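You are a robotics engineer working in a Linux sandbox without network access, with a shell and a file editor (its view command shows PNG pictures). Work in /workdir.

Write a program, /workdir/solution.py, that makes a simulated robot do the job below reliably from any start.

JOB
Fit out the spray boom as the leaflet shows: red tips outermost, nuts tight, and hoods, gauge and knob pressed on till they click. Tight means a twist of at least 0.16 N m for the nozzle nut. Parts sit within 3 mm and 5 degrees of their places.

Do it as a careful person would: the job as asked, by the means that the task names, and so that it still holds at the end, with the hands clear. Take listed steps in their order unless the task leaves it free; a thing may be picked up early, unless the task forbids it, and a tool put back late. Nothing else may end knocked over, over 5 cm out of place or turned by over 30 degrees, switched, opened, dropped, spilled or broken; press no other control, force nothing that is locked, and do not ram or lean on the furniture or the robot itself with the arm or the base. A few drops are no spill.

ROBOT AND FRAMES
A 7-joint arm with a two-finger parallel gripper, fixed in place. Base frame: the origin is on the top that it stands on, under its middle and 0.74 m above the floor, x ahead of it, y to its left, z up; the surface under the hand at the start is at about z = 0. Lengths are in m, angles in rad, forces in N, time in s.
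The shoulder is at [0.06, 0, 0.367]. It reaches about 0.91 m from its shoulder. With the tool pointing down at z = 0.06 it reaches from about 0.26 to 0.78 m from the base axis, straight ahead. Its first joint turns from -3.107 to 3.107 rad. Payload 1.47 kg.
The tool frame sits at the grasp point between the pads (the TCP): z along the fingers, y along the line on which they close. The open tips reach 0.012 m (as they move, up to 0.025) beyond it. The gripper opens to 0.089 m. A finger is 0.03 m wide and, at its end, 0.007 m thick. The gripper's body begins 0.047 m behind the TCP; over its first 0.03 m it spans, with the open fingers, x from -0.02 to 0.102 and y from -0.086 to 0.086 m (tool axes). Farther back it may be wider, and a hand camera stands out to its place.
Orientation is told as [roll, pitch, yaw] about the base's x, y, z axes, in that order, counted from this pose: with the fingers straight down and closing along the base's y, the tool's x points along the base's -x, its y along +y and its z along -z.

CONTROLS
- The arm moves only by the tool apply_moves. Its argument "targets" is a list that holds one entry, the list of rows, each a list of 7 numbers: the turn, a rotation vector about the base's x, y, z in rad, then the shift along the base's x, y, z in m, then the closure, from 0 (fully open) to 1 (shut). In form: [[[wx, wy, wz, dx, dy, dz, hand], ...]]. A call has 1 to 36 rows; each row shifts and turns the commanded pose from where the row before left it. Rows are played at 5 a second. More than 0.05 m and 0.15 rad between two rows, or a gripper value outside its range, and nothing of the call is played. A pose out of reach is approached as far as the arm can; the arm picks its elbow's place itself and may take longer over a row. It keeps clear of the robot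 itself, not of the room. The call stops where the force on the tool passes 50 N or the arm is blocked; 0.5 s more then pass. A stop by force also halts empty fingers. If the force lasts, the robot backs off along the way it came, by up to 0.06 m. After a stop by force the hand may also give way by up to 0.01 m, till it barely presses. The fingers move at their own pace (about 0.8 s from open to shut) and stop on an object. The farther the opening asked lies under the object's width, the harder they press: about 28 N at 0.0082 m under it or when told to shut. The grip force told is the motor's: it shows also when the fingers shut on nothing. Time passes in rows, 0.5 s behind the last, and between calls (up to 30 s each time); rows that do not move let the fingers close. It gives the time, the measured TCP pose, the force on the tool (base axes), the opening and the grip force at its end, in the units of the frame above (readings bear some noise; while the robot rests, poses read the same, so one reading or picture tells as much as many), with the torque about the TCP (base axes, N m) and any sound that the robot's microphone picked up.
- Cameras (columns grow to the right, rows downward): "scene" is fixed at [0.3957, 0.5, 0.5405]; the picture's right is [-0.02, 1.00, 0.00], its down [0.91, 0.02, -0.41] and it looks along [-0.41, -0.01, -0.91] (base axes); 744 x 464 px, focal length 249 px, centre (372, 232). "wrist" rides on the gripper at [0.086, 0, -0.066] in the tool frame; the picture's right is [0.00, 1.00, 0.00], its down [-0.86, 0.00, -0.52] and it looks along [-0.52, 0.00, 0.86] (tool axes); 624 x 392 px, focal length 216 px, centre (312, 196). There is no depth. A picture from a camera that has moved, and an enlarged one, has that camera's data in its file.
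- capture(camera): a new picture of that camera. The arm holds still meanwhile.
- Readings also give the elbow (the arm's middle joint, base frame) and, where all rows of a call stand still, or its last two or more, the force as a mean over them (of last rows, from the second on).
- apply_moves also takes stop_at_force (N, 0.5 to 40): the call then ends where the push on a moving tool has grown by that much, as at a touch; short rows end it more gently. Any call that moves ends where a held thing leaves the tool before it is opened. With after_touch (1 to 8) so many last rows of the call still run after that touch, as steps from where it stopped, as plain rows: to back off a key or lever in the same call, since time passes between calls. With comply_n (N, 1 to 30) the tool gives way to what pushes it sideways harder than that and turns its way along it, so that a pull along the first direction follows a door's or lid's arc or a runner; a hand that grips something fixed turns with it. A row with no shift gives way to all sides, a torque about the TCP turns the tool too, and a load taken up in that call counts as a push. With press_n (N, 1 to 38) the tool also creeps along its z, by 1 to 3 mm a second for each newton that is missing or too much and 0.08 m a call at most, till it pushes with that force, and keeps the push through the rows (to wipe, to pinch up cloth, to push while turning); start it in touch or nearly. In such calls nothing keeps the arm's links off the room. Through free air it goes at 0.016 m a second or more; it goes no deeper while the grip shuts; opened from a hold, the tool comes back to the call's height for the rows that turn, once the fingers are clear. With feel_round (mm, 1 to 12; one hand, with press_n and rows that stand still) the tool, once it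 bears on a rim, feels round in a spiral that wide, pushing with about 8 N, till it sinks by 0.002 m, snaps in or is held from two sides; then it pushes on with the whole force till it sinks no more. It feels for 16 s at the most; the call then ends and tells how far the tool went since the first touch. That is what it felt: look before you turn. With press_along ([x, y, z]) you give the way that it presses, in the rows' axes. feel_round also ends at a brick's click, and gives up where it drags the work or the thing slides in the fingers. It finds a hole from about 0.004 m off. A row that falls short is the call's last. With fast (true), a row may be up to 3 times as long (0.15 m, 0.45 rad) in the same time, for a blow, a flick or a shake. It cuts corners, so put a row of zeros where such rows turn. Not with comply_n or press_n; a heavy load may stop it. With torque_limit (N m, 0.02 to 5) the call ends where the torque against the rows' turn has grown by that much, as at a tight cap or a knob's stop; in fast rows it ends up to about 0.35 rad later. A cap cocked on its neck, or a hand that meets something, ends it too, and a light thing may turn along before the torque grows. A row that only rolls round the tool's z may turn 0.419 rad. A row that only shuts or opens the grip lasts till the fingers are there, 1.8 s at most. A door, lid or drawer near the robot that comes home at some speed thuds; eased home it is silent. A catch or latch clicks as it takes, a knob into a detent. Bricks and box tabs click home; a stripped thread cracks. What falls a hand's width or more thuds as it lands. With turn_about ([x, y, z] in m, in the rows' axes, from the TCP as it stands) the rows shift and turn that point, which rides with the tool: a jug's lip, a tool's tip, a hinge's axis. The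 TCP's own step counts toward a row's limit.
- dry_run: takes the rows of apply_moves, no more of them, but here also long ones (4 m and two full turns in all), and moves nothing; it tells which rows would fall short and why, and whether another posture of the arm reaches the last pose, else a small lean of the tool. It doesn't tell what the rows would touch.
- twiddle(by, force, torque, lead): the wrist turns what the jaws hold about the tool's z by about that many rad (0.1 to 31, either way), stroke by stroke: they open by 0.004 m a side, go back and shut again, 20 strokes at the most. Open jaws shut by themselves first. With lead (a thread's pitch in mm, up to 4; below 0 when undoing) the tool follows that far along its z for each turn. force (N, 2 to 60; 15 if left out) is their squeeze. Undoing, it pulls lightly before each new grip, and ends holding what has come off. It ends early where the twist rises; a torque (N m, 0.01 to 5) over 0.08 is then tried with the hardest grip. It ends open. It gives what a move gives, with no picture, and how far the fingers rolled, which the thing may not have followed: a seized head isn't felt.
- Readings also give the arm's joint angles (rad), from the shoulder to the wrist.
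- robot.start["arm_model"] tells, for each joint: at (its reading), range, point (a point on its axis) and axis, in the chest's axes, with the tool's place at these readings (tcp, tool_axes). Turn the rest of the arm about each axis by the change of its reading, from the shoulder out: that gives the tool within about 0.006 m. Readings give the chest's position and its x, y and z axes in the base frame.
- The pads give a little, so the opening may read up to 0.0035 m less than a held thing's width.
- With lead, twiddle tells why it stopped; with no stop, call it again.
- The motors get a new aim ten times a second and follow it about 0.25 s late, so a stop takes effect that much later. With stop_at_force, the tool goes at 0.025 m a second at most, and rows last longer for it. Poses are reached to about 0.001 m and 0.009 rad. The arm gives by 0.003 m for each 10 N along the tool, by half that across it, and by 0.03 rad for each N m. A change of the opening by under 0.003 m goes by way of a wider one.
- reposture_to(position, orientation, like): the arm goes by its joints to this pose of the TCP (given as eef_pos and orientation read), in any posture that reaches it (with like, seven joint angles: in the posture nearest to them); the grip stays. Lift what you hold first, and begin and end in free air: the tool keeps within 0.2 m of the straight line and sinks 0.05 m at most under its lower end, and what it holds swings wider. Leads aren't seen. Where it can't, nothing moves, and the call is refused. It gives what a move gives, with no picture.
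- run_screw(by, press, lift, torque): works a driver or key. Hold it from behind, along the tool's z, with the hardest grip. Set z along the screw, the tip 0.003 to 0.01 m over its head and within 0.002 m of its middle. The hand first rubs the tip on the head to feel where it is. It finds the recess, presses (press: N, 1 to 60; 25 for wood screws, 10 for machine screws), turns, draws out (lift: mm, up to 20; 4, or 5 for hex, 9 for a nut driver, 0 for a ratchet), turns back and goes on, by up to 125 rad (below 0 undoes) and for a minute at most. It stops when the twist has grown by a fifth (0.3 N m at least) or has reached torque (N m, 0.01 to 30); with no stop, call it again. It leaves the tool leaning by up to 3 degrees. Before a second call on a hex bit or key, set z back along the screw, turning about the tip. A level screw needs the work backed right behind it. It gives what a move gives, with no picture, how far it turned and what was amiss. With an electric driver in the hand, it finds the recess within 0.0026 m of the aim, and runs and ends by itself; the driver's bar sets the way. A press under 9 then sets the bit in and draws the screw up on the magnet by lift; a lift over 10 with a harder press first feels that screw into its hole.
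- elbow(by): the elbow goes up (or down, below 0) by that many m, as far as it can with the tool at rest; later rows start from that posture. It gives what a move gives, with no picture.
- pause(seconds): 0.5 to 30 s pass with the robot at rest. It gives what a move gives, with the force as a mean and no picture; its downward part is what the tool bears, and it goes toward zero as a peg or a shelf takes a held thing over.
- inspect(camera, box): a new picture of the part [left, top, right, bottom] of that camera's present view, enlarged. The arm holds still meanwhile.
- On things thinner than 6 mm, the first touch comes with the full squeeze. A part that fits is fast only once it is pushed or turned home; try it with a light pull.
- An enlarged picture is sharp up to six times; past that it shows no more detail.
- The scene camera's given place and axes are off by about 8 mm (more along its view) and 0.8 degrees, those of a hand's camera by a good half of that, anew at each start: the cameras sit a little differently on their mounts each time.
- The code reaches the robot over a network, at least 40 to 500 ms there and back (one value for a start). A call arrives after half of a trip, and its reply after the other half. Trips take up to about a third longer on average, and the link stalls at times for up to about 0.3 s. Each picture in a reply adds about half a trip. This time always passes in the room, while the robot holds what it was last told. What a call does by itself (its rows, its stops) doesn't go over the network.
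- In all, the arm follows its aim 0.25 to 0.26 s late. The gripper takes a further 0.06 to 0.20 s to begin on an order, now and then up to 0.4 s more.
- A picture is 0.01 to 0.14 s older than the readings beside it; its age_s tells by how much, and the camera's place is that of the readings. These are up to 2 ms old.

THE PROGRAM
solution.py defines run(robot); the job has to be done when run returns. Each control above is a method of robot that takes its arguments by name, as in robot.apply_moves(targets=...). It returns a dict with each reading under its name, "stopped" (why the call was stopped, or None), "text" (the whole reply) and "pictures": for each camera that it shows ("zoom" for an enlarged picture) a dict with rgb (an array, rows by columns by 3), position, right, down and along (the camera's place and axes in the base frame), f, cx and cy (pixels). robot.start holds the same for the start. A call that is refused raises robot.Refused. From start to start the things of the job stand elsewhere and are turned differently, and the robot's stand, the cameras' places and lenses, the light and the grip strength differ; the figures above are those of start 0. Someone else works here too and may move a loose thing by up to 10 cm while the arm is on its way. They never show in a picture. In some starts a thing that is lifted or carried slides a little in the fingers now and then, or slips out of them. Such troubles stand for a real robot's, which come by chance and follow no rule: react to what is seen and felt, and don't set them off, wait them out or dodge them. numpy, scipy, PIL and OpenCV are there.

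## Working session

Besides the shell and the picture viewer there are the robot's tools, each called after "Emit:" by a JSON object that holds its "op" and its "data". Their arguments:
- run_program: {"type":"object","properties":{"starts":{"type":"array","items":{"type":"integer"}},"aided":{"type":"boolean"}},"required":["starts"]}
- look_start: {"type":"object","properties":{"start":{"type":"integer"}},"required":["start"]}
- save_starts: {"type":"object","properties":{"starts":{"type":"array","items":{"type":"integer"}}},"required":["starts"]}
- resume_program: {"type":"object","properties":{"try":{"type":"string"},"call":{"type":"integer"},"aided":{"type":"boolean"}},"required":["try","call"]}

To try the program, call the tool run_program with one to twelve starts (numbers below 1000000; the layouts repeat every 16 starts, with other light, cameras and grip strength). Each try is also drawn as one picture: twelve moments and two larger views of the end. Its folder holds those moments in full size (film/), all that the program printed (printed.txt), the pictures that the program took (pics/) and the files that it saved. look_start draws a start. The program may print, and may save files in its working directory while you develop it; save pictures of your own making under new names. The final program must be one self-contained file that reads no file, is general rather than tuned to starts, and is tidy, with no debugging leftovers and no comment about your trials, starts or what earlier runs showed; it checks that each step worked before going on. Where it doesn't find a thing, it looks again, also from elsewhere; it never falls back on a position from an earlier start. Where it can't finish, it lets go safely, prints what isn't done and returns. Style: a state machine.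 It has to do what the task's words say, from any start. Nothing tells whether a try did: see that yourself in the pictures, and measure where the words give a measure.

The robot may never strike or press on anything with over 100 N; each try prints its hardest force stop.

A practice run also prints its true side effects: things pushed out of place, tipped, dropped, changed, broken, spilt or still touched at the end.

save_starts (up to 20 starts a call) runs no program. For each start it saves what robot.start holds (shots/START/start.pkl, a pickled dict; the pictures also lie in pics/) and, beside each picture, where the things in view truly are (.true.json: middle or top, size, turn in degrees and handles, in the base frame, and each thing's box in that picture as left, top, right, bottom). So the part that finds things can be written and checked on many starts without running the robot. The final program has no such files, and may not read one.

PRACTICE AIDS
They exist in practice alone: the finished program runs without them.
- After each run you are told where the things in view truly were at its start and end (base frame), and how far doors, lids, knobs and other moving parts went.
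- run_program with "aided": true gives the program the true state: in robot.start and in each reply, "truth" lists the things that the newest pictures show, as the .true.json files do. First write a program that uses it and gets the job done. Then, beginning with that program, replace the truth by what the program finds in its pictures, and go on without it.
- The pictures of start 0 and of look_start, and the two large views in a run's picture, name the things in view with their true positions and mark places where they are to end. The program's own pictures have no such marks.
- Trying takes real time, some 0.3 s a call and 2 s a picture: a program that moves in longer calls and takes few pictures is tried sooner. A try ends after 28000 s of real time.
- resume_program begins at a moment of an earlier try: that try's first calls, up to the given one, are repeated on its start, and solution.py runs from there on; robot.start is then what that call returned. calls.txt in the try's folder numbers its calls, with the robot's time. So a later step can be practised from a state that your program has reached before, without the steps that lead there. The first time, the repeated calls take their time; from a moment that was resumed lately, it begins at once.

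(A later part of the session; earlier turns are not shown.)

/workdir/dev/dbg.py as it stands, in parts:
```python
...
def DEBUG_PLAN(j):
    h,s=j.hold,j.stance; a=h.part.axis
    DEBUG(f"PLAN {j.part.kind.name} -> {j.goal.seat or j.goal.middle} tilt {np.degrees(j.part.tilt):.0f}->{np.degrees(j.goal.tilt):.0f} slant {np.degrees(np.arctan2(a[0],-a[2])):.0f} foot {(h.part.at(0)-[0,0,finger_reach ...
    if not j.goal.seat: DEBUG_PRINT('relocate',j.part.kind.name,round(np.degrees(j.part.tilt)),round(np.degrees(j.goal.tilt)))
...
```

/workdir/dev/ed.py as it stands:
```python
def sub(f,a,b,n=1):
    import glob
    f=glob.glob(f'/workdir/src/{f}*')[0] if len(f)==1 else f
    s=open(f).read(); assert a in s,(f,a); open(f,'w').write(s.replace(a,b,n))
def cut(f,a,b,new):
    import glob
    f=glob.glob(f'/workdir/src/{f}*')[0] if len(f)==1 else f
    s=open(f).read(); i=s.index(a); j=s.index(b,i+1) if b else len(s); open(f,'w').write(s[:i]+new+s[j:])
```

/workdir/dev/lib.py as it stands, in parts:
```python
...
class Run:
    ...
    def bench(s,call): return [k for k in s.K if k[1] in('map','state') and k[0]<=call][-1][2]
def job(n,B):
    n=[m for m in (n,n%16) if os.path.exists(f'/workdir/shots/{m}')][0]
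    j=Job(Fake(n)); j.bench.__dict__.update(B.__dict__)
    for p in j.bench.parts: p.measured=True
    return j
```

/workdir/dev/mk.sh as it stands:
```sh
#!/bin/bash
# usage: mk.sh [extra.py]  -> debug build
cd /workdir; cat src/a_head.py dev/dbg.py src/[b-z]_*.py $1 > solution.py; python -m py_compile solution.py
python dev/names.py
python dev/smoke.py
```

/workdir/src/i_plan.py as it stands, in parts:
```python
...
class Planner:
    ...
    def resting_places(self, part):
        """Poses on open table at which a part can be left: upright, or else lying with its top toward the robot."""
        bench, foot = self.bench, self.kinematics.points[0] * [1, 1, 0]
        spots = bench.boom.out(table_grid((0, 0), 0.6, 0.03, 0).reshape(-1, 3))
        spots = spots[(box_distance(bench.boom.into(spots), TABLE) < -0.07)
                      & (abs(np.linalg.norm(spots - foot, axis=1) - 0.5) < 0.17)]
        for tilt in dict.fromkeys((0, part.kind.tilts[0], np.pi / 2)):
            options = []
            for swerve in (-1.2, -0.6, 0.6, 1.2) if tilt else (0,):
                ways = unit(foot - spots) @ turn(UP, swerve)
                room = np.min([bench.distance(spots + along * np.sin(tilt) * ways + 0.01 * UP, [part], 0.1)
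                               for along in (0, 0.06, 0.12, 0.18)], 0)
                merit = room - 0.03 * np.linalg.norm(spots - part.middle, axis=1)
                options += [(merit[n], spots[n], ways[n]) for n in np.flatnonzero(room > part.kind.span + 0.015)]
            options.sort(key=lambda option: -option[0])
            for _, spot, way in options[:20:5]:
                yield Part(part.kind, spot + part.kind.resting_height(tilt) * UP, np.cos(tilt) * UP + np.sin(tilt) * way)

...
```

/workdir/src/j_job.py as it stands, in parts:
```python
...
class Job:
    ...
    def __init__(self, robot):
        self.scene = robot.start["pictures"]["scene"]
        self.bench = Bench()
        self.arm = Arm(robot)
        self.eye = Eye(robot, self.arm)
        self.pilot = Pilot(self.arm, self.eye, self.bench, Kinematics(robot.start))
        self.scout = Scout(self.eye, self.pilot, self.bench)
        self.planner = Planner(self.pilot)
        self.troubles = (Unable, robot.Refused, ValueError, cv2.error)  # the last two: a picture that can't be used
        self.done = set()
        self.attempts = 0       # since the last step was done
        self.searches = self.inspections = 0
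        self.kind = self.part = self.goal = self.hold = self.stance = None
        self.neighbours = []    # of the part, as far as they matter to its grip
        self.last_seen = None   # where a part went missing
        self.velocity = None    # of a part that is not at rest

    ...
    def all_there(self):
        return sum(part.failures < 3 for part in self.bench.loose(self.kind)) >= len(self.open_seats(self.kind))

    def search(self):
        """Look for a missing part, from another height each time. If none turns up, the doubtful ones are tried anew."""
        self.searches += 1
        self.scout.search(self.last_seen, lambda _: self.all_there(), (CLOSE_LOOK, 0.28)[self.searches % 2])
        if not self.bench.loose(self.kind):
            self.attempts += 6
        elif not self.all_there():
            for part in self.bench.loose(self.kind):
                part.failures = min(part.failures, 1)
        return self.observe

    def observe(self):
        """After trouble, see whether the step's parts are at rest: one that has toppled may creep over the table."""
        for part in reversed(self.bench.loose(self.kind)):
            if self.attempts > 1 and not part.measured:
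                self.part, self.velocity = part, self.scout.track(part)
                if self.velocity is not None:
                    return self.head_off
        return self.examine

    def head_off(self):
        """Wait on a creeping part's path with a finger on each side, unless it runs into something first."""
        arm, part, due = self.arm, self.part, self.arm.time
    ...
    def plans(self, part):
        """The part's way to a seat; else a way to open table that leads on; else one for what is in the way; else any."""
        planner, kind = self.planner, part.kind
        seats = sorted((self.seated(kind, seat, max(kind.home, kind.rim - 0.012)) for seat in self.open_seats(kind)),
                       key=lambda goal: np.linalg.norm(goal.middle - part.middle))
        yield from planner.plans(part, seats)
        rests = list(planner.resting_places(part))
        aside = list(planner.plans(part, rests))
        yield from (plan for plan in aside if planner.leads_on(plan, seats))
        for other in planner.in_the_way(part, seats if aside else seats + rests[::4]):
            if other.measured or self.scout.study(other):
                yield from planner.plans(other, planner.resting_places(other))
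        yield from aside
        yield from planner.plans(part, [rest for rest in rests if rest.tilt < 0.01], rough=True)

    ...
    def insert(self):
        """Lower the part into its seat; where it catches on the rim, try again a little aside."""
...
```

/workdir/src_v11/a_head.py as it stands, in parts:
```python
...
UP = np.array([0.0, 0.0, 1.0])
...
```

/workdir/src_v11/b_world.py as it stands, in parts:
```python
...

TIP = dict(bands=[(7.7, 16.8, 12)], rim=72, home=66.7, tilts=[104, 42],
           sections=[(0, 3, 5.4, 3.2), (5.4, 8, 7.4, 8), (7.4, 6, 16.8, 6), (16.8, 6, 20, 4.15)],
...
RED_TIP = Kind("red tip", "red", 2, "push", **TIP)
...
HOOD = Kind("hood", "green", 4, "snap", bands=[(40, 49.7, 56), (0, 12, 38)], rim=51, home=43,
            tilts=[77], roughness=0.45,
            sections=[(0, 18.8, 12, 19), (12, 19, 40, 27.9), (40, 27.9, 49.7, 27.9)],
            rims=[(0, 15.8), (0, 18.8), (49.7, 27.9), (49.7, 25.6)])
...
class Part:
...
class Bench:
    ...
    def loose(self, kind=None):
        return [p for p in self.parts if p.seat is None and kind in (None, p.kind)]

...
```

Emit:
{"op": "run_program", "data": {"starts": [4016,4017,4018,4019,4020,4021,4022,4023,4024,4025,4026,4027], "aided": true}}

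```text
start 4016: the program ran to its end; ended at 1727 s after 1028 calls; force stops 0; side effects: none; picture: runs/064_start4016/film.png
truly, at the start (base frame, m): gauze strainer middle [0.435, 0.566, 0.013], turned -162.0 degrees; red spray tip middle [0.09, 0.33, 0.01], turned 85.0 degrees; gauze strainer middle [0.188, 0.745, 0.013], turned 49.0 degrees; blue spray tip middle [0.278, 0.463, 0.01], turned 63.0 degrees; gauze strainer middle [0.277, 0.352, 0.013], turned -41.0 degrees; gauze strainer middle [0.156, 0.345, 0.013], turned -23.0 degrees; red spray tip middle [0.275, 0.221, 0.01], turned 106.0 degrees; nozzle nut middle [0.407, 0.682, 0.011], turned -34.0 degrees; drift hood middle [0.337, 0.58, 0.025], turned 124.0 degrees; nozzle nut middle [0.154, 0.701, 0.011], turned -168.0 degrees; drift hood middle [0.113, 0.426, 0.025], turned 133.0 degrees; nozzle nut middle [0.266, -0.221, 0.011], turned 39.0 degrees; drift hood middle [0.378, -0.055, 0.025], turned -90.0 degrees; nozzle nut middle [0.224, -0.165, 0.011], turned -176.0 degrees; drift hood middle [0.289, -0.083, 0.025], turned -106.0 degrees; pressure gauge middle [0.273, 0.132, 0.018], turned -2.0 degrees
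truly, at the end (base frame, m): red spray tip middle [0.331, 0.49, 0.077], turned -7.0 degrees; blue spray tip middle [0.33, 0.351, 0.077], turned -126.0 degrees; blue spray tip middle [0.329, 0.21, 0.077], turned 160.0 degrees; red spray tip middle [0.329, 0.07, 0.077], turned 113.0 degrees; nozzle nut middle [0.33, 0.35, 0.068], turned -127.0 degrees; drift hood middle [0.33, 0.35, 0.068], turned 115.0 degrees; nozzle nut middle [0.33, 0.49, 0.068], turned 57.0 degrees; drift hood middle [0.33, 0.49, 0.068], turned 86.0 degrees; nozzle nut middle [0.33, 0.21, 0.068], turned 66.0 degrees; drift hood middle [0.33, 0.21, 0.068], turned -43.0 degrees; nozzle nut middle [0.33, 0.07, 0.069], turned -113.0 degrees; drift hood middle [0.33, 0.07, 0.068], turned -156.0 degrees; pressure gauge middle [0.33, 0.28, 0.064], turned 46.0 degrees; tap knob middle [0.41, 0.28, 0.065], turned -4.0 degrees; boom pipe middle [0.393, 0.28, 0.041], turned -90.0 degrees; leaflet middle [0.615, 0.238, 0.133], turned -85.0 degrees
The boom is fitted out.

start 4017: the program ran to its end; ended at 2159 s after 1263 calls; force stops 0; side effects: none; picture: runs/064_start4017/film.png
truly, at the start (base frame, m): gauze strainer middle [0.672, 0.08, 0.013], turned 143.0 degrees; red spray tip middle [0.308, -0.02, 0.01], turned 10.0 degrees; gauze strainer middle [0.622, 0.185, 0.013], turned -83.0 degrees; blue spray tip middle [0.289, 0.183, 0.01], turned -74.0 degrees; gauze strainer middle [0.508, 0.177, 0.013], turned -84.0 degrees; blue spray tip middle [0.336, 0.008, 0.01], turned -106.0 degrees; gauze strainer middle [0.365, 0.065, 0.013], turned 165.0 degrees; red spray tip middle [0.294, 0.023, 0.01], turned -72.0 degrees; nozzle nut middle [0.688, 0.308, 0.011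], turned -96.0 degrees; drift hood middle [0.522, 0.299, 0.025], turned 173.0 degrees; nozzle nut middle [0.312, 0.274, 0.011], turned -91.0 degrees; drift hood middle [0.742, 0.137, 0.025], turned 56.0 degrees; nozzle nut middle [0.041, -0.335, 0.011], turned 40.0 degrees; drift hood middle [0.057, -0.233, 0.025], turned -110.0 degrees; nozzle nut middle [0.211, -0.315, 0.011], turned 63.0 degrees; drift hood middle [-0.065, -0.349, 0.025], turned -14.0 degrees
truly, at the end (base frame, m): red spray tip middle [0.211, -0.184, 0.077], turned -170.0 degrees; blue spray tip middle [0.311, -0.085, 0.077], turned -133.0 degrees; blue spray tip middle [0.41, 0.014, 0.077], turned 126.0 degrees; red spray tip middle [0.19, 0.303, 0.01], turned -133.0 degrees; nozzle nut middle [0.311, -0.085, 0.068], turned 135.0 degrees; drift hood middle [0.447, 0.137, 0.025], turned -105.0 degrees; nozzle nut middle [0.41, 0.014, 0.068], turned 111.0 degrees; drift hood middle [0.41, 0.014, 0.068], turned 76.0 degrees; nozzle nut middle [0.041, -0.335, 0.011], turned 40.0 degrees; drift hood middle [0.311, -0.085, 0.068], turned -37.0 degrees; nozzle nut middle [0.212, -0.184, 0.068], turned 34.0 degrees; drift hood middle [0.212, -0.184, 0.068], turned 46.0 degrees; pressure gauge middle [0.36, -0.036, 0.064], turned -130.0 degrees; tap knob middle [0.417, -0.092, 0.065], turned -74.0 degrees; boom pipe middle [0.405, -0.08, 0.041], turned -135.0 degrees; leaflet middle [0.541, -0.29, 0.133], turned -145.0 degrees
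[697] GIVE UP red tip
The boom is fitted out.

start 4018: the program ran to its end; ended at 2502 s after 1204 calls; force stops 0; side effects: none; picture: runs/064_start4018/film.png
truly, at the start (base frame, m): gauze strainer middle [0.509, 0.346, 0.013], turned -9.0 degrees; red spray tip middle [0.134, -0.194, 0.01], turned -73.0 degrees; gauze strainer middle [0.32, 0.289, 0.013], turned -104.0 degrees; blue spray tip middle [0.487, 0.165, 0.01], turned 151.0 degrees; gauze strainer middle [0.716, 0.205, 0.013], turned -119.0 degrees; blue spray tip middle [0.259, 0.164, 0.01], turned 62.0 degrees; gauze strainer middle [0.432, 0.107, 0.013], turned 134.0 degrees; red spray tip middle [0.385, -0.318, 0.01], turned -153.0 degrees; nozzle nut middle [0.659, 0.274, 0.011], turned -86.0 degrees; drift hood middle [0.81, 0.217, 0.025], turned 72.0 degrees; nozzle nut middle [0.461, 0.397, 0.011], turned -103.0 degrees; drift hood middle [0.55, 0.444, 0.025], turned -169.0 degrees; nozzle nut middle [0.147, -0.28, 0.011], turned 25.0 degrees; drift hood middle [0.206, -0.219, 0.025], turned 106.0 degrees; nozzle nut middle [0.179, 0.067, 0.011], turned 170.0 degrees; drift hood middle [0.076, -0.312, 0.025], turned -75.0 degrees
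truly, at the end (base frame, m): blue spray tip middle [0.481, 0.085, 0.077], turned -151.0 degrees; blue spray tip middle [0.381, -0.014, 0.077], turned 117.0 degrees; nozzle nut middle [0.381, -0.014, 0.068], turned 176.0 degrees; drift hood middle [0.579, 0.184, 0.068], turned 71.0 degrees; drift hood middle [0.48, 0.085, 0.068], turned 164.0 degrees; nozzle nut middle [0.282, -0.113, 0.068], turned 20.0 degrees; drift hood middle [0.282, -0.113, 0.068], turned 138.0 degrees; nozzle nut middle [0.48, 0.085, 0.068], turned -63.0 degrees; drift hood middle [0.381, -0.014, 0.068], turned 11.0 degrees; pressure gauge middle [0.431, 0.035, 0.064], turned -165.0 degrees; tap knob middle [0.487, -0.021, 0.065], turned -147.0 degrees; boom pipe middle [0.475, -0.009, 0.041], turned -135.0 degrees; leaflet middle [0.656, -0.152, 0.133], turned -133.0 degrees
The boom is fitted out.

start 4019: the program ran to its end; ended at 2377 s after 1251 calls; force stops 0; side effects: none; picture: runs/064_start4019/film.png
truly, at the start (base frame, m): red spray tip middle [0.402, 0.071, 0.01], turned -4.0 degrees; gauze strainer middle [0.424, 0.33, 0.013], turned -140.0 degrees; blue spray tip middle [0.345, 0.23, 0.01], turned 35.0 degrees; gauze strainer middle [0.71, 0.204, 0.013], turned -79.0 degrees; blue spray tip middle [0.212, -0.094, 0.01], turned -145.0 degrees; gauze strainer middle [0.393, 0.248, 0.013], turned 20.0 degrees; red spray tip middle [0.152, -0.092, 0.01], turned 116.0 degrees; nozzle nut middle [0.413, 0.383, 0.011], turned -48.0 degrees; drift hood middle [0.695, 0.326, 0.025], turned 44.0 degrees; nozzle nut middle [0.495, 0.175, 0.011], turned 48.0 degrees; drift hood middle [0.776, 0.235, 0.025], turned -122.0 degrees; nozzle nut middle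 [0.34, -0.341, 0.011], turned -69.0 degrees; drift hood middle [0.187, -0.206, 0.025], turned 128.0 degrees; nozzle nut middle [0.088, -0.15, 0.011], turned -24.0 degrees; drift hood middle [0.167, -0.325, 0.025], turned -61.0 degrees; pressure gauge middle [0.431, 0.127, 0.018], turned 81.0 degrees
truly, at the end (base frame, m): red spray tip middle [0.58, 0.184, 0.077], turned -128.0 degrees; blue spray tip middle [0.481, 0.084, 0.077], turned 8.0 degrees; blue spray tip middle [0.381, -0.014, 0.077], turned 124.0 degrees; red spray tip middle [0.283, -0.113, 0.077], turned 99.0 degrees; nozzle nut middle [0.58, 0.184, 0.069], turned -125.0 degrees; drift hood middle [0.58, 0.184, 0.068], turned -86.0 degrees; nozzle nut middle [0.48, 0.085, 0.068], turned 11.0 degrees; drift hood middle [0.48, 0.085, 0.068], turned -125.0 degrees; nozzle nut middle [0.381, -0.014, 0.069], turned -13.0 degrees; drift hood middle [0.381, -0.014, 0.068], turned -177.0 degrees; nozzle nut middle [0.282, -0.113, 0.068], turned -56.0 degrees; drift hood middle [0.282, -0.113, 0.068], turned -13.0 degrees; pressure gauge middle [0.431, 0.035, 0.064], turned -60.0 degrees; tap knob middle [0.487, -0.021, 0.065], turned -149.0 degrees; boom pipe middle [0.475, -0.009, 0.041], turned -135.0 degrees; leaflet middle [0.603, -0.215, 0.133], turned -144.0 degrees
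The boom is fitted out.

start 4020: the program ran to its end; ended at 2230 s after 1223 calls; force stops 0; side effects: none; picture: runs/064_start4020/film.png
truly, at the start (base frame, m): gauze strainer middle [0.556, -0.284, 0.013], turned -29.0 degrees; red spray tip middle [0.069, -0.491, 0.01], turned -62.0 degrees; gauze strainer middle [0.629, -0.306, 0.013], turned 144.0 degrees; blue spray tip middle [0.181, -0.21, 0.01], turned 29.0 degrees; gauze strainer middle [0.346, -0.231, 0.013], turned 65.0 degrees; blue spray tip middle [-0.226, -0.336, 0.01], turned -129.0 degrees; gauze strainer middle [0.385, -0.162, 0.018], turned -138.0 degrees; red spray tip middle [0.274, -0.119, 0.007], turned -2.0 degrees; nozzle nut middle [0.77, -0.18, 0.011], turned 40.0 degrees; drift hood middle [0.456, 0.022, 0.025], turned -140.0 degrees; nozzle nut middle [0.625, -0.361, 0.011], turned -87.0 degrees; drift hood middle [0.667, -0.163, 0.025], turned -37.0 degrees; nozzle nut middle [0.095, -0.222, 0.011], turned 52.0 degrees; drift hood middle [-0.005, -0.195, 0.025], turned -81.0 degrees; nozzle nut middle [-0.192, -0.409, 0.011], turned 83.0 degrees; drift hood middle [-0.07, -0.308, 0.025], turned -75.0 degrees
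truly, at the end (base frame, m): blue spray tip middle [0.35, -0.28, 0.077], turned 90.0 degrees; blue spray tip middle [0.21, -0.28, 0.077], turned -60.0 degrees; drift hood middle [0.35, -0.28, 0.068], turned -133.0 degrees; nozzle nut middle [0.35, -0.28, 0.068], turned -164.0 degrees; drift hood middle [0.49, -0.28, 0.068], turned -53.0 degrees; nozzle nut middle [0.21, -0.28, 0.069], turned 64.0 degrees; drift hood middle [0.21, -0.28, 0.068], turned -36.0 degrees; nozzle nut middle [0.07, -0.28, 0.069], turned -49.0 degrees; drift hood middle [0.07, -0.28, 0.068], turned -53.0 degrees; pressure gauge middle [0.28, -0.28, 0.064], turned -134.0 degrees; tap knob middle [0.28, -0.36, 0.065], turned -102.0 degrees; boom pipe middle [0.28, -0.343, 0.041], turned -180.0 degrees; leaflet middle [0.344, -0.566, 0.133], turned -173.0 degrees
The boom is fitted out.

start 4021: the program ran to its end; ended at 1968 s after 1112 calls; force stops 0; side effects: none; picture: runs/064_start4021/film.png
truly, at the start (base frame, m): gauze strainer middle [0.557, 0.158, 0.013], turned 88.0 degrees; red spray tip middle [0.335, -0.024, 0.007], turned 69.0 degrees; gauze strainer middle [0.668, 0.292, 0.013], turned 101.0 degrees; blue spray tip middle [0.508, 0.186, 0.01], turned -122.0 degrees; gauze strainer middle [0.322, 0.197, 0.013], turned -176.0 degrees; blue spray tip middle [0.207, -0.166, 0.01], turned -53.0 degrees; gauze strainer middle [0.648, 0.123, 0.013], turned 170.0 degrees; nozzle nut middle [0.797, 0.17, 0.011], turned 162.0 degrees; drift hood middle [0.454, 0.303, 0.025], turned -18.0 degrees; nozzle nut middle [0.547, 0.219, 0.011], turned 131.0 degrees; drift hood middle [0.658, 0.208, 0.025], turned -75.0 degrees; nozzle nut middle [0.126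, -0.19, 0.011], turned -179.0 degrees; drift hood middle [0.095, -0.416, 0.025], turned 79.0 degrees; nozzle nut middle [0.352, -0.469, 0.011], turned 167.0 degrees; drift hood middle [0.19, -0.384, 0.025], turned -55.0 degrees; pressure gauge middle [0.317, 0.11, 0.018], turned -2.0 degrees
truly, at the end (base frame, m): red spray tip middle [0.248, -0.219, 0.077], turned -169.0 degrees; blue spray tip middle [0.445, -0.021, 0.077], turned 27.0 degrees; blue spray tip middle [0.346, -0.121, 0.077], turned -49.0 degrees; red spray tip middle [0.545, 0.078, 0.077], turned 98.0 degrees; nozzle nut middle [0.544, 0.078, 0.068], turned 92.0 degrees; drift hood middle [0.445, -0.021, 0.068], turned -57.0 degrees; nozzle nut middle [0.445, -0.021, 0.069], turned 75.0 degrees; drift hood middle [0.544, 0.078, 0.068], turned -84.0 degrees; nozzle nut middle [0.346, -0.12, 0.068], turned 142.0 degrees; drift hood middle [0.247, -0.219, 0.068], turned -168.0 degrees; nozzle nut middle [0.247, -0.219, 0.069], turned -107.0 degrees; drift hood middle [0.346, -0.12, 0.068], turned -8.0 degrees; pressure gauge middle [0.396, -0.071, 0.064], turned -25.0 degrees; tap knob middle [0.452, -0.127, 0.065], turned -108.0 degrees; boom pipe middle [0.44, -0.115, 0.041], turned -135.0 degrees; leaflet middle [0.561, -0.285, 0.133], turned -136.0 degrees
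The boom is fitted out.

start 4022: the program ran to its end; ended at 1803 s after 1030 calls; force stops 0; side effects: none; picture: runs/064_start4022/film.png
truly, at the start (base frame, m): gauze strainer middle [0.594, 0.248, 0.013], turned -33.0 degrees; red spray tip middle [0.375, -0.024, 0.01], turned -54.0 degrees; gauze strainer middle [0.294, 0.194, 0.013], turned 58.0 degrees; blue spray tip middle [0.405, 0.005, 0.01], turned -168.0 degrees; gauze strainer middle [0.457, 0.073, 0.013], turned 1.0 degrees; blue spray tip middle [0.123, -0.373, 0.01], turned 142.0 degrees; gauze strainer middle [0.481, 0.238, 0.013], turned 97.0 degrees; red spray tip middle [0.205, 0.044, 0.01], turned 107.0 degrees; nozzle nut middle [0.786, 0.015, 0.011], turned 27.0 degrees; drift hood middle [0.514, 0.157, 0.025], turned 90.0 degrees; nozzle nut middle [0.799, 0.137, 0.011], turned 156.0 degrees; drift hood middle [0.638, 0.121, 0.025], turned 158.0 degrees; nozzle nut middle [0.122, -0.29, 0.011], turned 143.0 degrees; drift hood middle [0.199, -0.364, 0.025], turned 139.0 degrees; nozzle nut middle [0.012, -0.344, 0.011], turned -32.0 degrees; drift hood middle [0.365, -0.482, 0.025], turned 18.0 degrees
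truly, at the end (base frame, m): red spray tip middle [0.509, 0.042, 0.077], turned 164.0 degrees; blue spray tip middle [0.41, -0.057, 0.077], turned -131.0 degrees; blue spray tip middle [0.311, -0.155, 0.077], turned 141.0 degrees; red spray tip middle [0.212, -0.254, 0.077], turned 32.0 degrees; nozzle nut middle [0.41, -0.056, 0.069], turned -14.0 degrees; drift hood middle [0.41, -0.056, 0.068], turned 65.0 degrees; nozzle nut middle [0.509, 0.043, 0.069], turned 131.0 degrees; drift hood middle [0.509, 0.043, 0.068], turned 152.0 degrees; nozzle nut middle [0.311, -0.155, 0.068], turned 114.0 degrees; drift hood middle [0.212, -0.254, 0.068], turned 164.0 degrees; nozzle nut middle [0.212, -0.254, 0.068], turned -80.0 degrees; drift hood middle [0.311, -0.155, 0.068], turned -18.0 degrees; pressure gauge middle [0.361, -0.106, 0.064], turned 72.0 degrees; tap knob middle [0.417, -0.162, 0.065], turned -114.0 degrees; boom pipe middle [0.405, -0.15, 0.041], turned -135.0 degrees; leaflet middle [0.592, -0.323, 0.133], turned -129.0 degrees
The boom is fitted out.

start 4023: the program ran to its end; ended at 2033 s after 1075 calls; force stops 0; side effects: none; picture: runs/064_start4023/film.png
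truly, at the start (base frame, m): gauze strainer middle [0.694, -0.317, 0.013], turned -177.0 degrees; red spray tip middle [0.107, -0.365, 0.01], turned 79.0 degrees; gauze strainer middle [0.475, -0.224, 0.013], turned 179.0 degrees; blue spray tip middle [0.525, -0.061, 0.01], turned -149.0 degrees; gauze strainer middle [0.651, -0.246, 0.013], turned 2.0 degrees; blue spray tip middle [0.166, -0.233, 0.01], turned 178.0 degrees; gauze strainer middle [0.589, -0.037, 0.013], turned 121.0 degrees; red spray tip middle [0.273, -0.229, 0.01], turned -60.0 degrees; nozzle nut middle [0.78, -0.129, 0.011], turned 21.0 degrees; drift hood middle [0.653, -0.174, 0.025], turned 148.0 degrees; nozzle nut middle [0.331, -0.216, 0.011], turned -161.0 degrees; drift hood middle [0.682, -0.396, 0.025], turned -47.0 degrees; nozzle nut middle [0.091, -0.263, 0.011], turned -139.0 degrees; drift hood middle [0.018, -0.412, 0.025], turned -33.0 degrees; nozzle nut middle [-0.058, -0.182, 0.011], turned 12.0 degrees; drift hood middle [0.009, -0.32, 0.025], turned -108.0 degrees
truly, at the end (base frame, m): red spray tip middle [0.59, -0.28, 0.077], turned -159.0 degrees; blue spray tip middle [0.45, -0.28, 0.077], turned 69.0 degrees; blue spray tip middle [0.31, -0.279, 0.077], turned -141.0 degrees; red spray tip middle [0.171, -0.279, 0.077], turned 84.0 degrees; nozzle nut middle [0.59, -0.28, 0.068], turned 172.0 degrees; drift hood middle [0.45, -0.28, 0.068], turned 130.0 degrees; nozzle nut middle [0.45, -0.28, 0.069], turned -85.0 degrees; drift hood middle [0.59, -0.28, 0.068], turned -41.0 degrees; nozzle nut middle [0.31, -0.28, 0.069], turned -17.0 degrees; drift hood middle [0.31, -0.28, 0.068], turned 12.0 degrees; nozzle nut middle [0.17, -0.279, 0.068], turned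 23.0 degrees; drift hood middle [0.17, -0.279, 0.068], turned -107.0 degrees; pressure gauge middle [0.38, -0.28, 0.064], turned -52.0 degrees; tap knob middle [0.38, -0.36, 0.065], turned -77.0 degrees; boom pipe middle [0.38, -0.343, 0.041], turned 180.0 degrees; leaflet middle [0.284, -0.592, 0.133], turned -175.0 degrees
The boom is fitted out.

start 4024: the program ran to its end; ended at 2113 s after 1071 calls; force stops 0; side effects: none; picture: runs/064_start4024/film.png
truly, at the start (base frame, m): gauze strainer middle [0.274, 0.669, 0.013], turned -81.0 degrees; red spray tip middle [0.214, 0.386, 0.01], turned 156.0 degrees; gauze strainer middle [0.066, 0.654, 0.013], turned -170.0 degrees; blue spray tip middle [0.206, 0.432, 0.01], turned 120.0 degrees; gauze strainer middle [0.353, 0.548, 0.013], turned -132.0 degrees; blue spray tip middle [0.182, -0.02, 0.01], turned 73.0 degrees; gauze strainer middle [0.232, 0.496, 0.013], turned -7.0 degrees; red spray tip middle [0.06, 0.328, 0.01], turned -173.0 degrees; nozzle nut middle [0.235, 0.571, 0.011], turned 24.0 degrees; drift hood middle [0.468, 0.696, 0.025], turned 152.0 degrees; nozzle nut middle [0.199, 0.659, 0.011], turned -170.0 degrees; drift hood middle [0.357, 0.649, 0.025], turned -67.0 degrees; nozzle nut middle [0.182, -0.211, 0.011], turned -103.0 degrees; drift hood middle [0.391, -0.147, 0.025], turned -146.0 degrees; nozzle nut middle [0.235, -0.062, 0.011], turned 3.0 degrees; drift hood middle [0.289, -0.142, 0.025], turned 69.0 degrees
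truly, at the end (base frame, m): red spray tip middle [0.281, 0.49, 0.077], turned 112.0 degrees; blue spray tip middle [0.28, 0.351, 0.077], turned -16.0 degrees; blue spray tip middle [0.28, 0.211, 0.077], turned 135.0 degrees; red spray tip middle [0.279, 0.071, 0.077], turned 114.0 degrees; nozzle nut middle [0.28, 0.351, 0.069], turned -10.0 degrees; drift hood middle [0.28, 0.351, 0.068], turned 26.0 degrees; nozzle nut middle [0.28, 0.491, 0.068], turned 67.0 degrees; drift hood middle [0.28, 0.491, 0.068], turned -36.0 degrees; nozzle nut middle [0.28, 0.211, 0.068], turned -90.0 degrees; drift hood middle [0.28, 0.211, 0.068], turned -79.0 degrees; nozzle nut middle [0.28, 0.071, 0.068], turned -56.0 degrees; drift hood middle [0.279, 0.071, 0.068], turned 96.0 degrees; pressure gauge middle [0.28, 0.281, 0.064], turned -87.0 degrees; tap knob middle [0.36, 0.28, 0.065], turned -20.0 degrees; boom pipe middle [0.343, 0.28, 0.041], turned -90.0 degrees; leaflet middle [0.578, 0.397, 0.133], turned -89.0 degrees
The boom is fitted out.

start 4025: the program ran to its end; ended at 1918 s after 1090 calls; force stops 0; side effects: none; picture: runs/064_start4025/film.png
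truly, at the start (base frame, m): gauze strainer middle [0.42, 0.471, 0.013], turned 169.0 degrees; gauze strainer middle [0.422, 0.359, 0.013], turned -154.0 degrees; blue spray tip middle [0.475, 0.396, 0.01], turned -6.0 degrees; gauze strainer middle [0.539, 0.414, 0.013], turned -80.0 degrees; blue spray tip middle [0.195, -0.248, 0.01], turned -178.0 degrees; gauze strainer middle [0.366, 0.292, 0.013], turned -104.0 degrees; red spray tip middle [0.15, -0.067, 0.01], turned -12.0 degrees; nozzle nut middle [0.548, 0.297, 0.011], turned 47.0 degrees; drift hood middle [0.774, 0.312, 0.025], turned 13.0 degrees; nozzle nut middle [0.379, 0.149, 0.011], turned 13.0 degrees; drift hood middle [0.737, 0.208, 0.025], turned -150.0 degrees; nozzle nut middle [0.095, -0.307, 0.011], turned 31.0 degrees; drift hood middle [0.4, -0.299, 0.025], turned -103.0 degrees; nozzle nut middle [0.274, -0.289, 0.011], turned 98.0 degrees; drift hood middle [0.059, -0.236, 0.025], turned -51.0 degrees; pressure gauge middle [0.242, 0.196, 0.018], turned -97.0 degrees
truly, at the end (base frame, m): blue spray tip middle [0.445, 0.12, 0.077], turned -33.0 degrees; blue spray tip middle [0.346, 0.021, 0.077], turned -126.0 degrees; drift hood middle [0.544, 0.219, 0.068], turned -68.0 degrees; nozzle nut middle [0.445, 0.12, 0.068], turned 58.0 degrees; drift hood middle [0.445, 0.12, 0.068], turned -147.0 degrees; nozzle nut middle [0.346, 0.021, 0.068], turned 6.0 degrees; drift hood middle [0.247, -0.078, 0.068], turned -17.0 degrees; nozzle nut middle [0.247, -0.078, 0.068], turned 47.0 degrees; drift hood middle [0.346, 0.021, 0.068], turned 19.0 degrees; pressure gauge middle [0.396, 0.07, 0.064], turned -137.0 degrees; tap knob middle [0.452, 0.014, 0.065], turned -136.0 degrees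; boom pipe middle [0.44, 0.026, 0.041], turned -135.0 degrees; leaflet middle [0.6, -0.116, 0.133], turned -137.0 degrees
The boom is fitted out.

start 4026: the program ran to its end; ended at 2415 s after 1146 calls; force stops 0; side effects: none; picture: runs/064_start4026/film.png
truly, at the start (base frame, m): gauze strainer middle [0.323, 0.682, 0.013], turned -33.0 degrees; red spray tip middle [0.099, 0.249, 0.01], turned -66.0 degrees; gauze strainer middle [0.454, 0.563, 0.013], turned -17.0 degrees; gauze strainer middle [0.271, 0.499, 0.013], turned -22.0 degrees; gauze strainer middle [0.241, 0.324, 0.013], turned -19.0 degrees; red spray tip middle [0.136, 0.261, 0.01], turned 137.0 degrees; nozzle nut middle [0.155, 0.522, 0.011], turned 106.0 degrees; drift hood middle [0.396, 0.564, 0.025], turned -1.0 degrees; nozzle nut middle [0.389, 0.485, 0.011], turned -12.0 degrees; drift hood middle [0.039, 0.481, 0.025], turned -5.0 degrees; nozzle nut middle [0.212, -0.267, 0.011], turned 158.0 degrees; drift hood middle [0.337, -0.126, 0.025], turned 23.0 degrees; nozzle nut middle [0.52, -0.132, 0.011], turned -174.0 degrees; drift hood middle [0.379, -0.229, 0.025], turned -62.0 degrees; pressure gauge middle [0.124, 0.375, 0.018], turned 80.0 degrees; tap knob middle [0.457, 0.078, 0.01], turned -95.0 degrees
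truly, at the end (base frame, m): red spray tip middle [0.329, 0.389, 0.077], turned -78.0 degrees; blue spray tip middle [0.33, 0.11, 0.077], turned -171.0 degrees; blue spray tip middle [0.33, 0.25, 0.077], turned 50.0 degrees; red spray tip middle [0.33, -0.031, 0.077], turned 160.0 degrees; nozzle nut middle [0.329, 0.389, 0.069], turned 97.0 degrees; drift hood middle [0.329, 0.249, 0.068], turned -19.0 degrees; nozzle nut middle [0.329, 0.249, 0.068], turned -112.0 degrees; drift hood middle [0.329, 0.389, 0.068], turned -15.0 degrees; drift hood middle [0.329, 0.109, 0.068], turned 96.0 degrees; nozzle nut middle [0.329, 0.109, 0.068], turned 135.0 degrees; drift hood middle [0.329, -0.031, 0.068], turned -56.0 degrees; pressure gauge middle [0.329, 0.179, 0.064], turned 85.0 degrees; tap knob middle [0.409, 0.179, 0.065], turned 84.0 degrees; boom pipe middle [0.392, 0.179, 0.041], turned -90.0 degrees; leaflet middle [0.607, 0.174, 0.133], turned -89.0 degrees
The boom is fitted out.

start 4027: the program ran to its end; ended at 2099 s after 1351 calls; force stops 0; side effects: none; picture: runs/064_start4027/film.png
truly, at the start (base frame, m): gauze strainer middle [0.168, 0.617, 0.013], turned -173.0 degrees; red spray tip middle [0.274, 0.24, 0.007], turned -98.0 degrees; gauze strainer middle [0.268, 0.092, 0.013], turned -84.0 degrees; blue spray tip middle [0.154, 0.31, 0.01], turned -52.0 degrees; gauze strainer middle [0.127, 0.449, 0.013], turned 137.0 degrees; blue spray tip middle [0.465, -0.062, 0.01], turned 148.0 degrees; gauze strainer middle [0.268, 0.561, 0.013], turned 173.0 degrees; red spray tip middle [0.173, -0.195, 0.01], turned -6.0 degrees; nozzle nut middle [0.109, 0.586, 0.011], turned -59.0 degrees; drift hood middle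 [0.415, 0.604, 0.025], turned 45.0 degrees; nozzle nut middle [0.349, 0.526, 0.011], turned -115.0 degrees; drift hood middle [0.255, 0.316, 0.025], turned -162.0 degrees; nozzle nut middle [0.253, 0.173, 0.011], turned -39.0 degrees; drift hood middle [0.506, -0.197, 0.025], turned 166.0 degrees; nozzle nut middle [0.56, -0.104, 0.011], turned -18.0 degrees; drift hood middle [0.22, -0.122, 0.025], turned 24.0 degrees
truly, at the end (base frame, m): red spray tip middle [0.33, 0.44, 0.077], turned 55.0 degrees; blue spray tip middle [0.252, 0.32, 0.008], turned -9.0 degrees; blue spray tip middle [0.329, 0.159, 0.077], turned -175.0 degrees; gauze strainer middle [0.33, 0.3, 0.06], turned 158.0 degrees; nozzle nut middle [0.329, 0.02, 0.068], turned 74.0 degrees; drift hood middle [0.33, 0.44, 0.068], turned 43.0 degrees; nozzle nut middle [0.33, 0.44, 0.069], turned -135.0 degrees; drift hood middle [0.33, 0.16, 0.068], turned 153.0 degrees; nozzle nut middle [0.33, 0.16, 0.068], turned 104.0 degrees; drift hood middle [0.329, 0.02, 0.068], turned -162.0 degrees; nozzle nut middle [0.56, -0.104, 0.011], turned -18.0 degrees; drift hood middle [0.252, -0.078, 0.024], turned -14.0 degrees; pressure gauge middle [0.33, 0.23, 0.064], turned -94.0 degrees; tap knob middle [0.41, 0.229, 0.065], turned 45.0 degrees; boom pipe middle [0.393, 0.229, 0.041], turned -90.0 degrees; leaflet middle [0.618, 0.233, 0.133], turned -94.0 degrees
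[897] GIVE UP blue tip
The boom is fitted out.
```

```bash
cd /workdir; cat dev/lg.sh; grep -n TESTDROP runs/064_start4017/log.txt | head -3; awk -F'[][ ]' '$2>=270 && $2<=700' runs/064_start4017/log.txt | grep -E "STEP|PLAN|TROUBLE|!!|TESTDROP|fit red|  >" | cut -c1-175 | head -70
```

```text
#!/bin/bash
# lg.sh run from to [exclude-regex]
awk -v a=$2 -v b=$3 '{n=substr($1,2)+0} n>=a&&n<=b' /workdir/runs/$1/log.txt | grep -Ev "${4:-^$}" | sed -E 's/^\[([0-9]+) [0-9]+\]/\1/; s/ +/ /g' | cut -c1-${W:-170}
52:[130 162] TESTDROP strainer [-0.0226  0.2327  0.116 ]
219:[322 486] TESTDROP red tip [-0.0774 -0.0059  0.0825]
735:[764 1098] TESTDROP blue tip [0.0069 0.0786 0.1342]
[291 442] STEP red tip ['nozzle 1', 'nozzle 4'] 1
[298 450] fit red tip 2 [0.2943 0.0227 0.01  ] 0.8241 err [ 0.3 -0.3 -0. ] tilt 0/0
[305 459] fit red tip 2 [ 0.3084 -0.0197  0.01  ] 0.7778 err [ 0.4  0.3 -0. ] tilt 0/0
[312 470] PLAN red tip -> nozzle 1 tilt 0->0 slant 0 foot [-11.    0.    8.8] hc 0.88 lean 0 play 12 cost 0.49
[317 478] fit red tip 1 [0.2941 0.0223 0.01  ] 0.8812 err [ 0.1 -0.7 -0. ] tilt 0/0
[322 486] TESTDROP red tip [-0.0774 -0.0059  0.0825]
[324 489] TROUBLE Unable('test drop') [0.3016 0.0154 0.0824] 0.0036
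[326 492] STEP red tip ['nozzle 1', 'nozzle 4'] 3
[347 517] fit red tip 2 [ 0.3084 -0.0194  0.01  ] 0.8237 err [ 0.4  0.6 -0. ] tilt 0/0
[358 530] fit red tip 2 [0.2835 0.0304 0.022 ] 0.698 err [ 0.5  0.4 -1. ] tilt 180/180
[358 530] PLAN red tip -> [0.1908 0.3042 0.01  ] tilt 180->0 slant 0 foot [0.  0.  5.2] hc 0.40 lean 0 play 12 cost 0.04
[358 530] !! relocate red tip 180 0
[363 538] fit red tip 1 [0.2826 0.0297 0.022 ] 0.7279 err [-0.4 -0.3 -1. ] tilt 180/180
[375 560] STEP red tip ['nozzle 1', 'nozzle 4'] 4
[387 573] fit red tip 2 [0.191 0.305 0.01 ] 0.6872 err [ 0. -0. -0.] tilt 180/180
[387 573] PLAN red tip -> [0.1908 0.3042 0.01  ] tilt 180->0 slant 0 foot [0.  0.  5.2] hc 0.40 lean 0 play 12 cost 0.00
[387 573] !! relocate red tip 180 0
[392 581] fit red tip 1 [0.1913 0.3051 0.01  ] 0.7785 err [ 0.3  0.1 -0. ] tilt 180/180
[404 601] STEP red tip ['nozzle 1', 'nozzle 4'] 5
[416 615] fit red tip 2 [0.1902 0.3041 0.01  ] 0.7173 err [ 0.2  0.1 -0. ] tilt 180/180
[416 615] PLAN red tip -> [0.1908 0.3042 0.01  ] tilt 180->0 slant 0 foot [0.  0.  5.2] hc 0.40 lean 0 play 12 cost 0.00
[416 615] !! relocate red tip 180 0
[421 620] fit red tip 1 [0.1907 0.304  0.01  ] 0.786 err [ 0.7  0.  -0. ] tilt 180/180
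[434 641] STEP red tip ['nozzle 1', 'nozzle 4'] 6
[446 655] fit red tip 2 [0.1908 0.3028 0.01  ] 0.7424 err [-0.2 -0.2  0. ] tilt 180/180
[446 655] PLAN red tip -> [0.1908 0.3042 0.01  ] tilt 180->0 slant 0 foot [0.  0.  5.2] hc 0.40 lean 0 play 12 cost 0.00
[446 655] !! relocate red tip 180 0
[451 661] fit red tip 1 [0.1913 0.3034 0.01  ] 0.7739 err [0.3 0.4 0. ] tilt 180/180
[463 681] STEP red tip ['nozzle 1', 'nozzle 4'] 7
[476 696] fit red tip 2 [0.1911 0.3041 0.01  ] 0.7294 err [ 0.1  0.1 -0. ] tilt 180/180
[476 696] PLAN red tip -> [0.1908 0.3042 0.01  ] tilt 180->0 slant 0 foot [0.  0.  5.2] hc 0.40 lean 0 play 12 cost 0.00
[476 696] !! relocate red tip 180 0
[481 702] fit red tip 1 [0.1915 0.3041 0.01  ] 0.7847 err [ 0.5  0.1 -0. ] tilt 180/180
[492 720] STEP red tip ['nozzle 1', 'nozzle 4'] 8
[504 734] fit red tip 2 [0.1901 0.3031 0.01  ] 0.7269 err [0.1 0.1 0. ] tilt 180/180
[504 734] PLAN red tip -> [0.1908 0.3042 0.01  ] tilt 180->0 slant 0 foot [0.  0.  5.2] hc 0.40 lean 0 play 12 cost 0.00
[504 734] !! relocate red tip 180 0
[509 740] fit red tip 1 [0.1903 0.3029 0.01  ] 0.7904 err [ 0.3 -0.1  0. ] tilt 180/180
[523 761] STEP red tip ['nozzle 1', 'nozzle 4'] 9
[535 775] fit red tip 2 [0.1912 0.3041 0.01  ] 0.7214 err [0.2 0.1 0. ] tilt 180/180
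[535 775] PLAN red tip -> [0.1908 0.3042 0.01  ] tilt 180->0 slant 0 foot [0.  0.  5.2] hc 0.40 lean 0 play 12 cost 0.00
[535 775] !! relocate red tip 180 0
[540 781] fit red tip 1 [0.1911 0.3045 0.01  ] 0.7683 err [0.1 0.5 0. ] tilt 180/180
[552 801] STEP red tip ['nozzle 1', 'nozzle 4'] 10
[564 816] fit red tip 2 [0.1897 0.3032 0.01  ] 0.7708 err [-0.3  0.2 -0. ] tilt 180/180
[564 816] PLAN red tip -> [0.1908 0.3042 0.01  ] tilt 180->0 slant 0 foot [0.  0.  5.2] hc 0.40 lean 0 play 12 cost 0.00
[564 816] !! relocate red tip 180 0
[569 822] fit red tip 1 [0.1902 0.3034 0.01  ] 0.7623 err [ 0.2  0.4 -0. ] tilt 180/180
[582 843] STEP red tip ['nozzle 1', 'nozzle 4'] 11
[594 856] fit red tip 2 [0.1905 0.3038 0.01  ] 0.7377 err [ 0.5 -0.2  0. ] tilt 180/180
[594 856] PLAN red tip -> [0.1908 0.3042 0.01  ] tilt 180->0 slant 0 foot [0.  0.  5.2] hc 0.40 lean 0 play 12 cost 0.00
[594 856] !! relocate red tip 180 0
[599 863] fit red tip 1 [0.1905 0.3044 0.01  ] 0.783 err [0.5 0.4 0. ] tilt 180/180
[611 882] STEP red tip ['nozzle 1', 'nozzle 4'] 12
[623 896] fit red tip 2 [0.1908 0.3044 0.01  ] 0.7145 err [-0.2  0.4  0. ] tilt 180/180
[623 896] PLAN red tip -> [0.1908 0.3042 0.01  ] tilt 180->0 slant 0 foot [0.  0.  5.2] hc 0.40 lean 0 play 12 cost 0.00
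[623 896] !! relocate red tip 180 0
[628 902] fit red tip 1 [0.1908 0.3044 0.01  ] 0.7768 err [-0.2  0.4  0. ] tilt 180/180
[640 922] STEP red tip ['nozzle 1', 'nozzle 4'] 13
[652 935] fit red tip 2 [0.1899 0.3041 0.01  ] 0.7478 err [-0.1  0.1  0. ] tilt 180/180
[652 935] PLAN red tip -> [0.1908 0.3042 0.01  ] tilt 180->0 slant 0 foot [0.  0.  5.2] hc 0.40 lean 0 play 12 cost 0.00
[652 935] !! relocate red tip 180 0
[657 942] fit red tip 1 [0.1904 0.3039 0.01  ] 0.7953 err [ 0.4 -0.1  0. ] tilt 180/180
[668 960] STEP red tip ['nozzle 1', 'nozzle 4'] 14
[680 974] fit red tip 2 [0.1915 0.3035 0.01  ] 0.7378 err [-0.5  0.5 -0. ] tilt 180/180
[680 974] PLAN red tip -> [0.1908 0.3042 0.01  ] tilt 180->0 slant 0 foot [0.  0.  5.2] hc 0.40 lean 0 play 12 cost 0.00
[680 974] !! relocate red tip 180 0
[685 981] fit red tip 1 [0.1921 0.3037 0.01  ] 0.7803 err [ 0.1  0.7 -0. ] tilt 180/180
[697 1000] !! GIVE UP red tip
[697 1000] STEP red tip ['nozzle 1'] 1
```

```bash
cd /workdir && grep -n TESTDROP runs/064_start4027/log.txt | head -3; awk -F'[][ ]' '$2>=440 && $2<=900' runs/064_start4027/log.txt | grep -E "STEP|PLAN|TROUBLE|!!|TESTDROP|fit blue|  >" | cut -c1-160 | head -60
```

```text
51:[139 161] TESTDROP strainer [-0.0258 -0.1011  0.1398]
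228:[347 462] TESTDROP red tip [-0.0147  0.2242  0.1276]
295:[437 575] TESTDROP blue tip [-0.0489  0.0852  0.1448]
[441 581] STEP blue tip ['nozzle 2', 'nozzle 3'] 3
[601 778] PLAN blue tip -> nozzle 2 tilt 0->0 slant 0 foot [0.  0.  8.8] hc 0.44 lean 0 play 12 cost 0.00
[606 782] fit blue tip 1 [ 0.4649 -0.0618  0.01  ] 0.8651 err [-0.1  0.2  0. ] tilt 0/0
[624 805] fit blue tip 1 [0.3301 0.1596 0.0774] 0.854 err [1.1 0.6 0.4] tilt 0/0
[632 817] STEP blue tip ['nozzle 3'] 1
[739 965] STEP blue tip ['nozzle 3'] 8
[897 1177] !! GIVE UP blue tip
[897 1177] STEP nut ['nozzle 1', 'nozzle 2', 'nozzle 4'] 1
```

```bash
cd /workdir && export OMP_NUM_THREADS=1 OPENBLAS_NUM_THREADS=1; python - <<'E'
import sys; sys.path.insert(0,'dev')
from ed import *
sub('b','TIP = dict(bands=[(7.7, 16.8, 12)],','TIP = dict(bands=[(7.7, 16.8, 12), (0, 5.2, 6.2)],')
sub('j','''        if not self.bench.loose(self.kind):
            self.attempts += 6
        elif not self.all_there():
            for part in self.bench.loose(self.kind):
                part.failures = min(part.failures, 1)
        return self.observe
''','''        if not self.bench.loose(self.kind):
            self.attempts += 4
            return self.uncover
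        if not self.all_there():
            for part in self.bench.loose(self.kind):
                part.failures = min(part.failures, 1)
        return self.observe

    def uncover(self):
        """A missing part may have fallen into a loose hood, so these are put aside one by one."""
        hoods = [hood for hood in self.bench.loose(HOOD) if hood not in self.put_aside]
        if not hoods:
            return self.choose
        self.part = min(hoods, key=lambda hood: np.linalg.norm(hood.middle - self.last_seen))
        self.put_aside.append(self.part)
        self.neighbours = [self.part]
        return self.examine_neighbours
''')
sub('j','''        self.last_seen = None ''','''        self.put_aside = []     # the hoods that have been looked under
        self.last_seen = None ''')
sub('j','''        yield from planner.plans(part, seats)
        rests''','''        if kind is self.kind:
            yield from planner.plans(part, seats)
        rests''')
sub('i','''                      & (abs(np.linalg.norm(spots - foot, axis=1) - 0.5) < 0.17)]''','''                      & (abs(np.linalg.norm(spots - foot, axis=1) - 0.5) < 0.17)
                      & (np.linalg.norm(spots - part.middle, axis=1) > 3 * part.kind.span)]''')
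E
ls dev/x_* dev/*.sh; cat > dev/t76.py <<'E'
from lib import *
import lib
r=Run('runs/064_start4017')
for call in (326,404):
    j=job(4017,r.bench(call)); j.kind=RED_TIP
    p=Part(RED_TIP,np.array([0.2835,0.0304,0.022] if call==326 else [0.191,0.305,0.01]),-UP,measured=True)
    j.bench.parts=[q for q in j.bench.parts if q.kind is not RED_TIP or abs(q.middle[1]+.02)<.005]+[p]
    lib.DEBUG=lambda *a:None; t=time.time(); pl=next(j.plans(p)); lib.DEBUG=print
    j.part,j.goal,j.hold,j.stance=pl.part,pl.goal,pl.hold,pl.pick; DEBUG_PLAN(j); print(pl.hold.width,time.time()-t)
E
python dev/t76.py
```

```text
dev/clean.sh
dev/lg.sh
dev/mk.sh
dev/x_creep.py
dev/x_drop.py
dev/x_grip.py
dev/x_res.py
dev/x_search.py
dev/x_show.py
PLAN red tip -> [0.1908 0.3042 0.0075] tilt 180->104 slant -114 foot [-11.6   0.   -1.6] hc 1.40 lean 66 play 12 cost 2.48
!! relocate red tip 180 104
[0] relocate red tip 180 104
0.006200000000000001 20.174027681350708
PLAN red tip -> [0.2757 0.389  0.0075] tilt 180->104 slant -114 foot [-11.6   0.   -1.6] hc 1.40 lean 66 play 12 cost 2.45
!! relocate red tip 180 104
[0] relocate red tip 180 104
0.006200000000000001 13.459205150604248
```

```bash
cd /workdir && head -c 600 dev/x_res.py; echo; echo ...; tail -n 22 dev/x_res.py | cut -c1-220; grep -l x_res dev/*.py
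```

```text
_FITTED = [(STRAINER, s) for s in NOZZLE_SEATS] + [(RED_TIP, "nozzle 1"), (RED_TIP, "nozzle 4"), (BLUE_TIP, "nozzle 3")]
for _k, _s in _FITTED:
    _k.count -= 1
_place = Bench.place_boom
def _place_boom(self, frame):
    _place(self, frame)
    for k, s in _FITTED:
        self.parts.append(Part(k, self.seat(s, k.home + k.height / 2), seat=s))
Bench.place_boom = _place_boom
_choose0 = Job.choose
def _choose(self):
    self.done |= set(_FITTED)
    return self.finish if len(self.done) > len(_FITTED) else _choose0(self)
Job.choose = _choose

...


_FITTED = [(STRAINER, s) for s in NOZZLE_SEATS] + [(RED_TIP, "nozzle 1"), (RED_TIP, "nozzle 4"), (BLUE_TIP, "nozzle 3")]
for _k, _s in _FITTED:
    _k.count -= 1
_place = Bench.place_boom
def _place_boom(self, frame):
    _place(self, frame)
    for k, s in _FITTED:
        self.parts.append(Part(k, self.seat(s, k.home + k.height / 2), seat=s))
Bench.place_boom = _place_boom
_choose0 = Job.choose
def _choose(self):
    self.done |= set(_FITTED)
    return self.finish if len(self.done) > len(_FITTED) else _choose0(self)
Job.choose = _choose
dev/mkres.py
```

```bash
cd /workdir && export OMP_NUM_THREADS=1 OPENBLAS_NUM_THREADS=1; cat dev/mkres.py; python dev/mkres.py 2>&1 | tail -1
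```

```text
# usage: mkres.py start  -> debug build that can be resumed (edit _FITTED in x_res.py)
import sys,pickle,base64,os
s=pickle.load(open(f'/workdir/shots/{sys.argv[1]}/start.pkl','rb'))
for p in s['pictures'].values(): p['rgb']=None
open('/tmp/x.py','w').write(open('/workdir/dev/x_res.py').read()+f'''

def run(robot):
    import base64,pickle
    s=pickle.loads(base64.b64decode({base64.b64encode(pickle.dumps(s))!r}))
    R=DEBUG_ROBOT(robot); now=R.start; R.start=s
    s["pictures"]["scene"]=R.capture(camera="scene")["pictures"]["scene"]
    j=Job(R); j.arm.note(now); j.arm.aim=j.arm.pose; j.arm.asked_gap=OPEN_GAP
    j.run()
''')
os.system('/workdir/dev/mk.sh /tmp/x.py')
IndexError: list index out of range
```

```bash
cd /workdir && export OMP_NUM_THREADS=1 OPENBLAS_NUM_THREADS=1; sed -i 's/^_FITTED = .*/_FITTED = [(STRAINER, s) for s in NOZZLE_SEATS]/' dev/x_res.py; ls shots | tr '\n' ' '
```

```text
0 1 10 11 12 13 14 15 19 2 23 3 3020 3027 3065 31 32 33 34 35 36 37 38 39 4 40 41 42 43 44 45 46 47 48 5 6 7 8 9 
```

Emit:
{"op": "save_starts", "data": {"starts": [4017,4027,3072]}}

```text
shots/4017: start.pkl, pics/000_scene.true.json, pics/000_wrist.true.json
shots/4027: start.pkl, pics/000_scene.true.json, pics/000_wrist.true.json
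shots/3072: start.pkl, pics/000_scene.true.json, pics/000_wrist.true.json
```

```bash
cd /workdir && export OMP_NUM_THREADS=1 OPENBLAS_NUM_THREADS=1; python dev/mkres.py 4017 2>&1 | tail -1
```

```text
AttributeError: 'R' object has no attribute 'capture'
```

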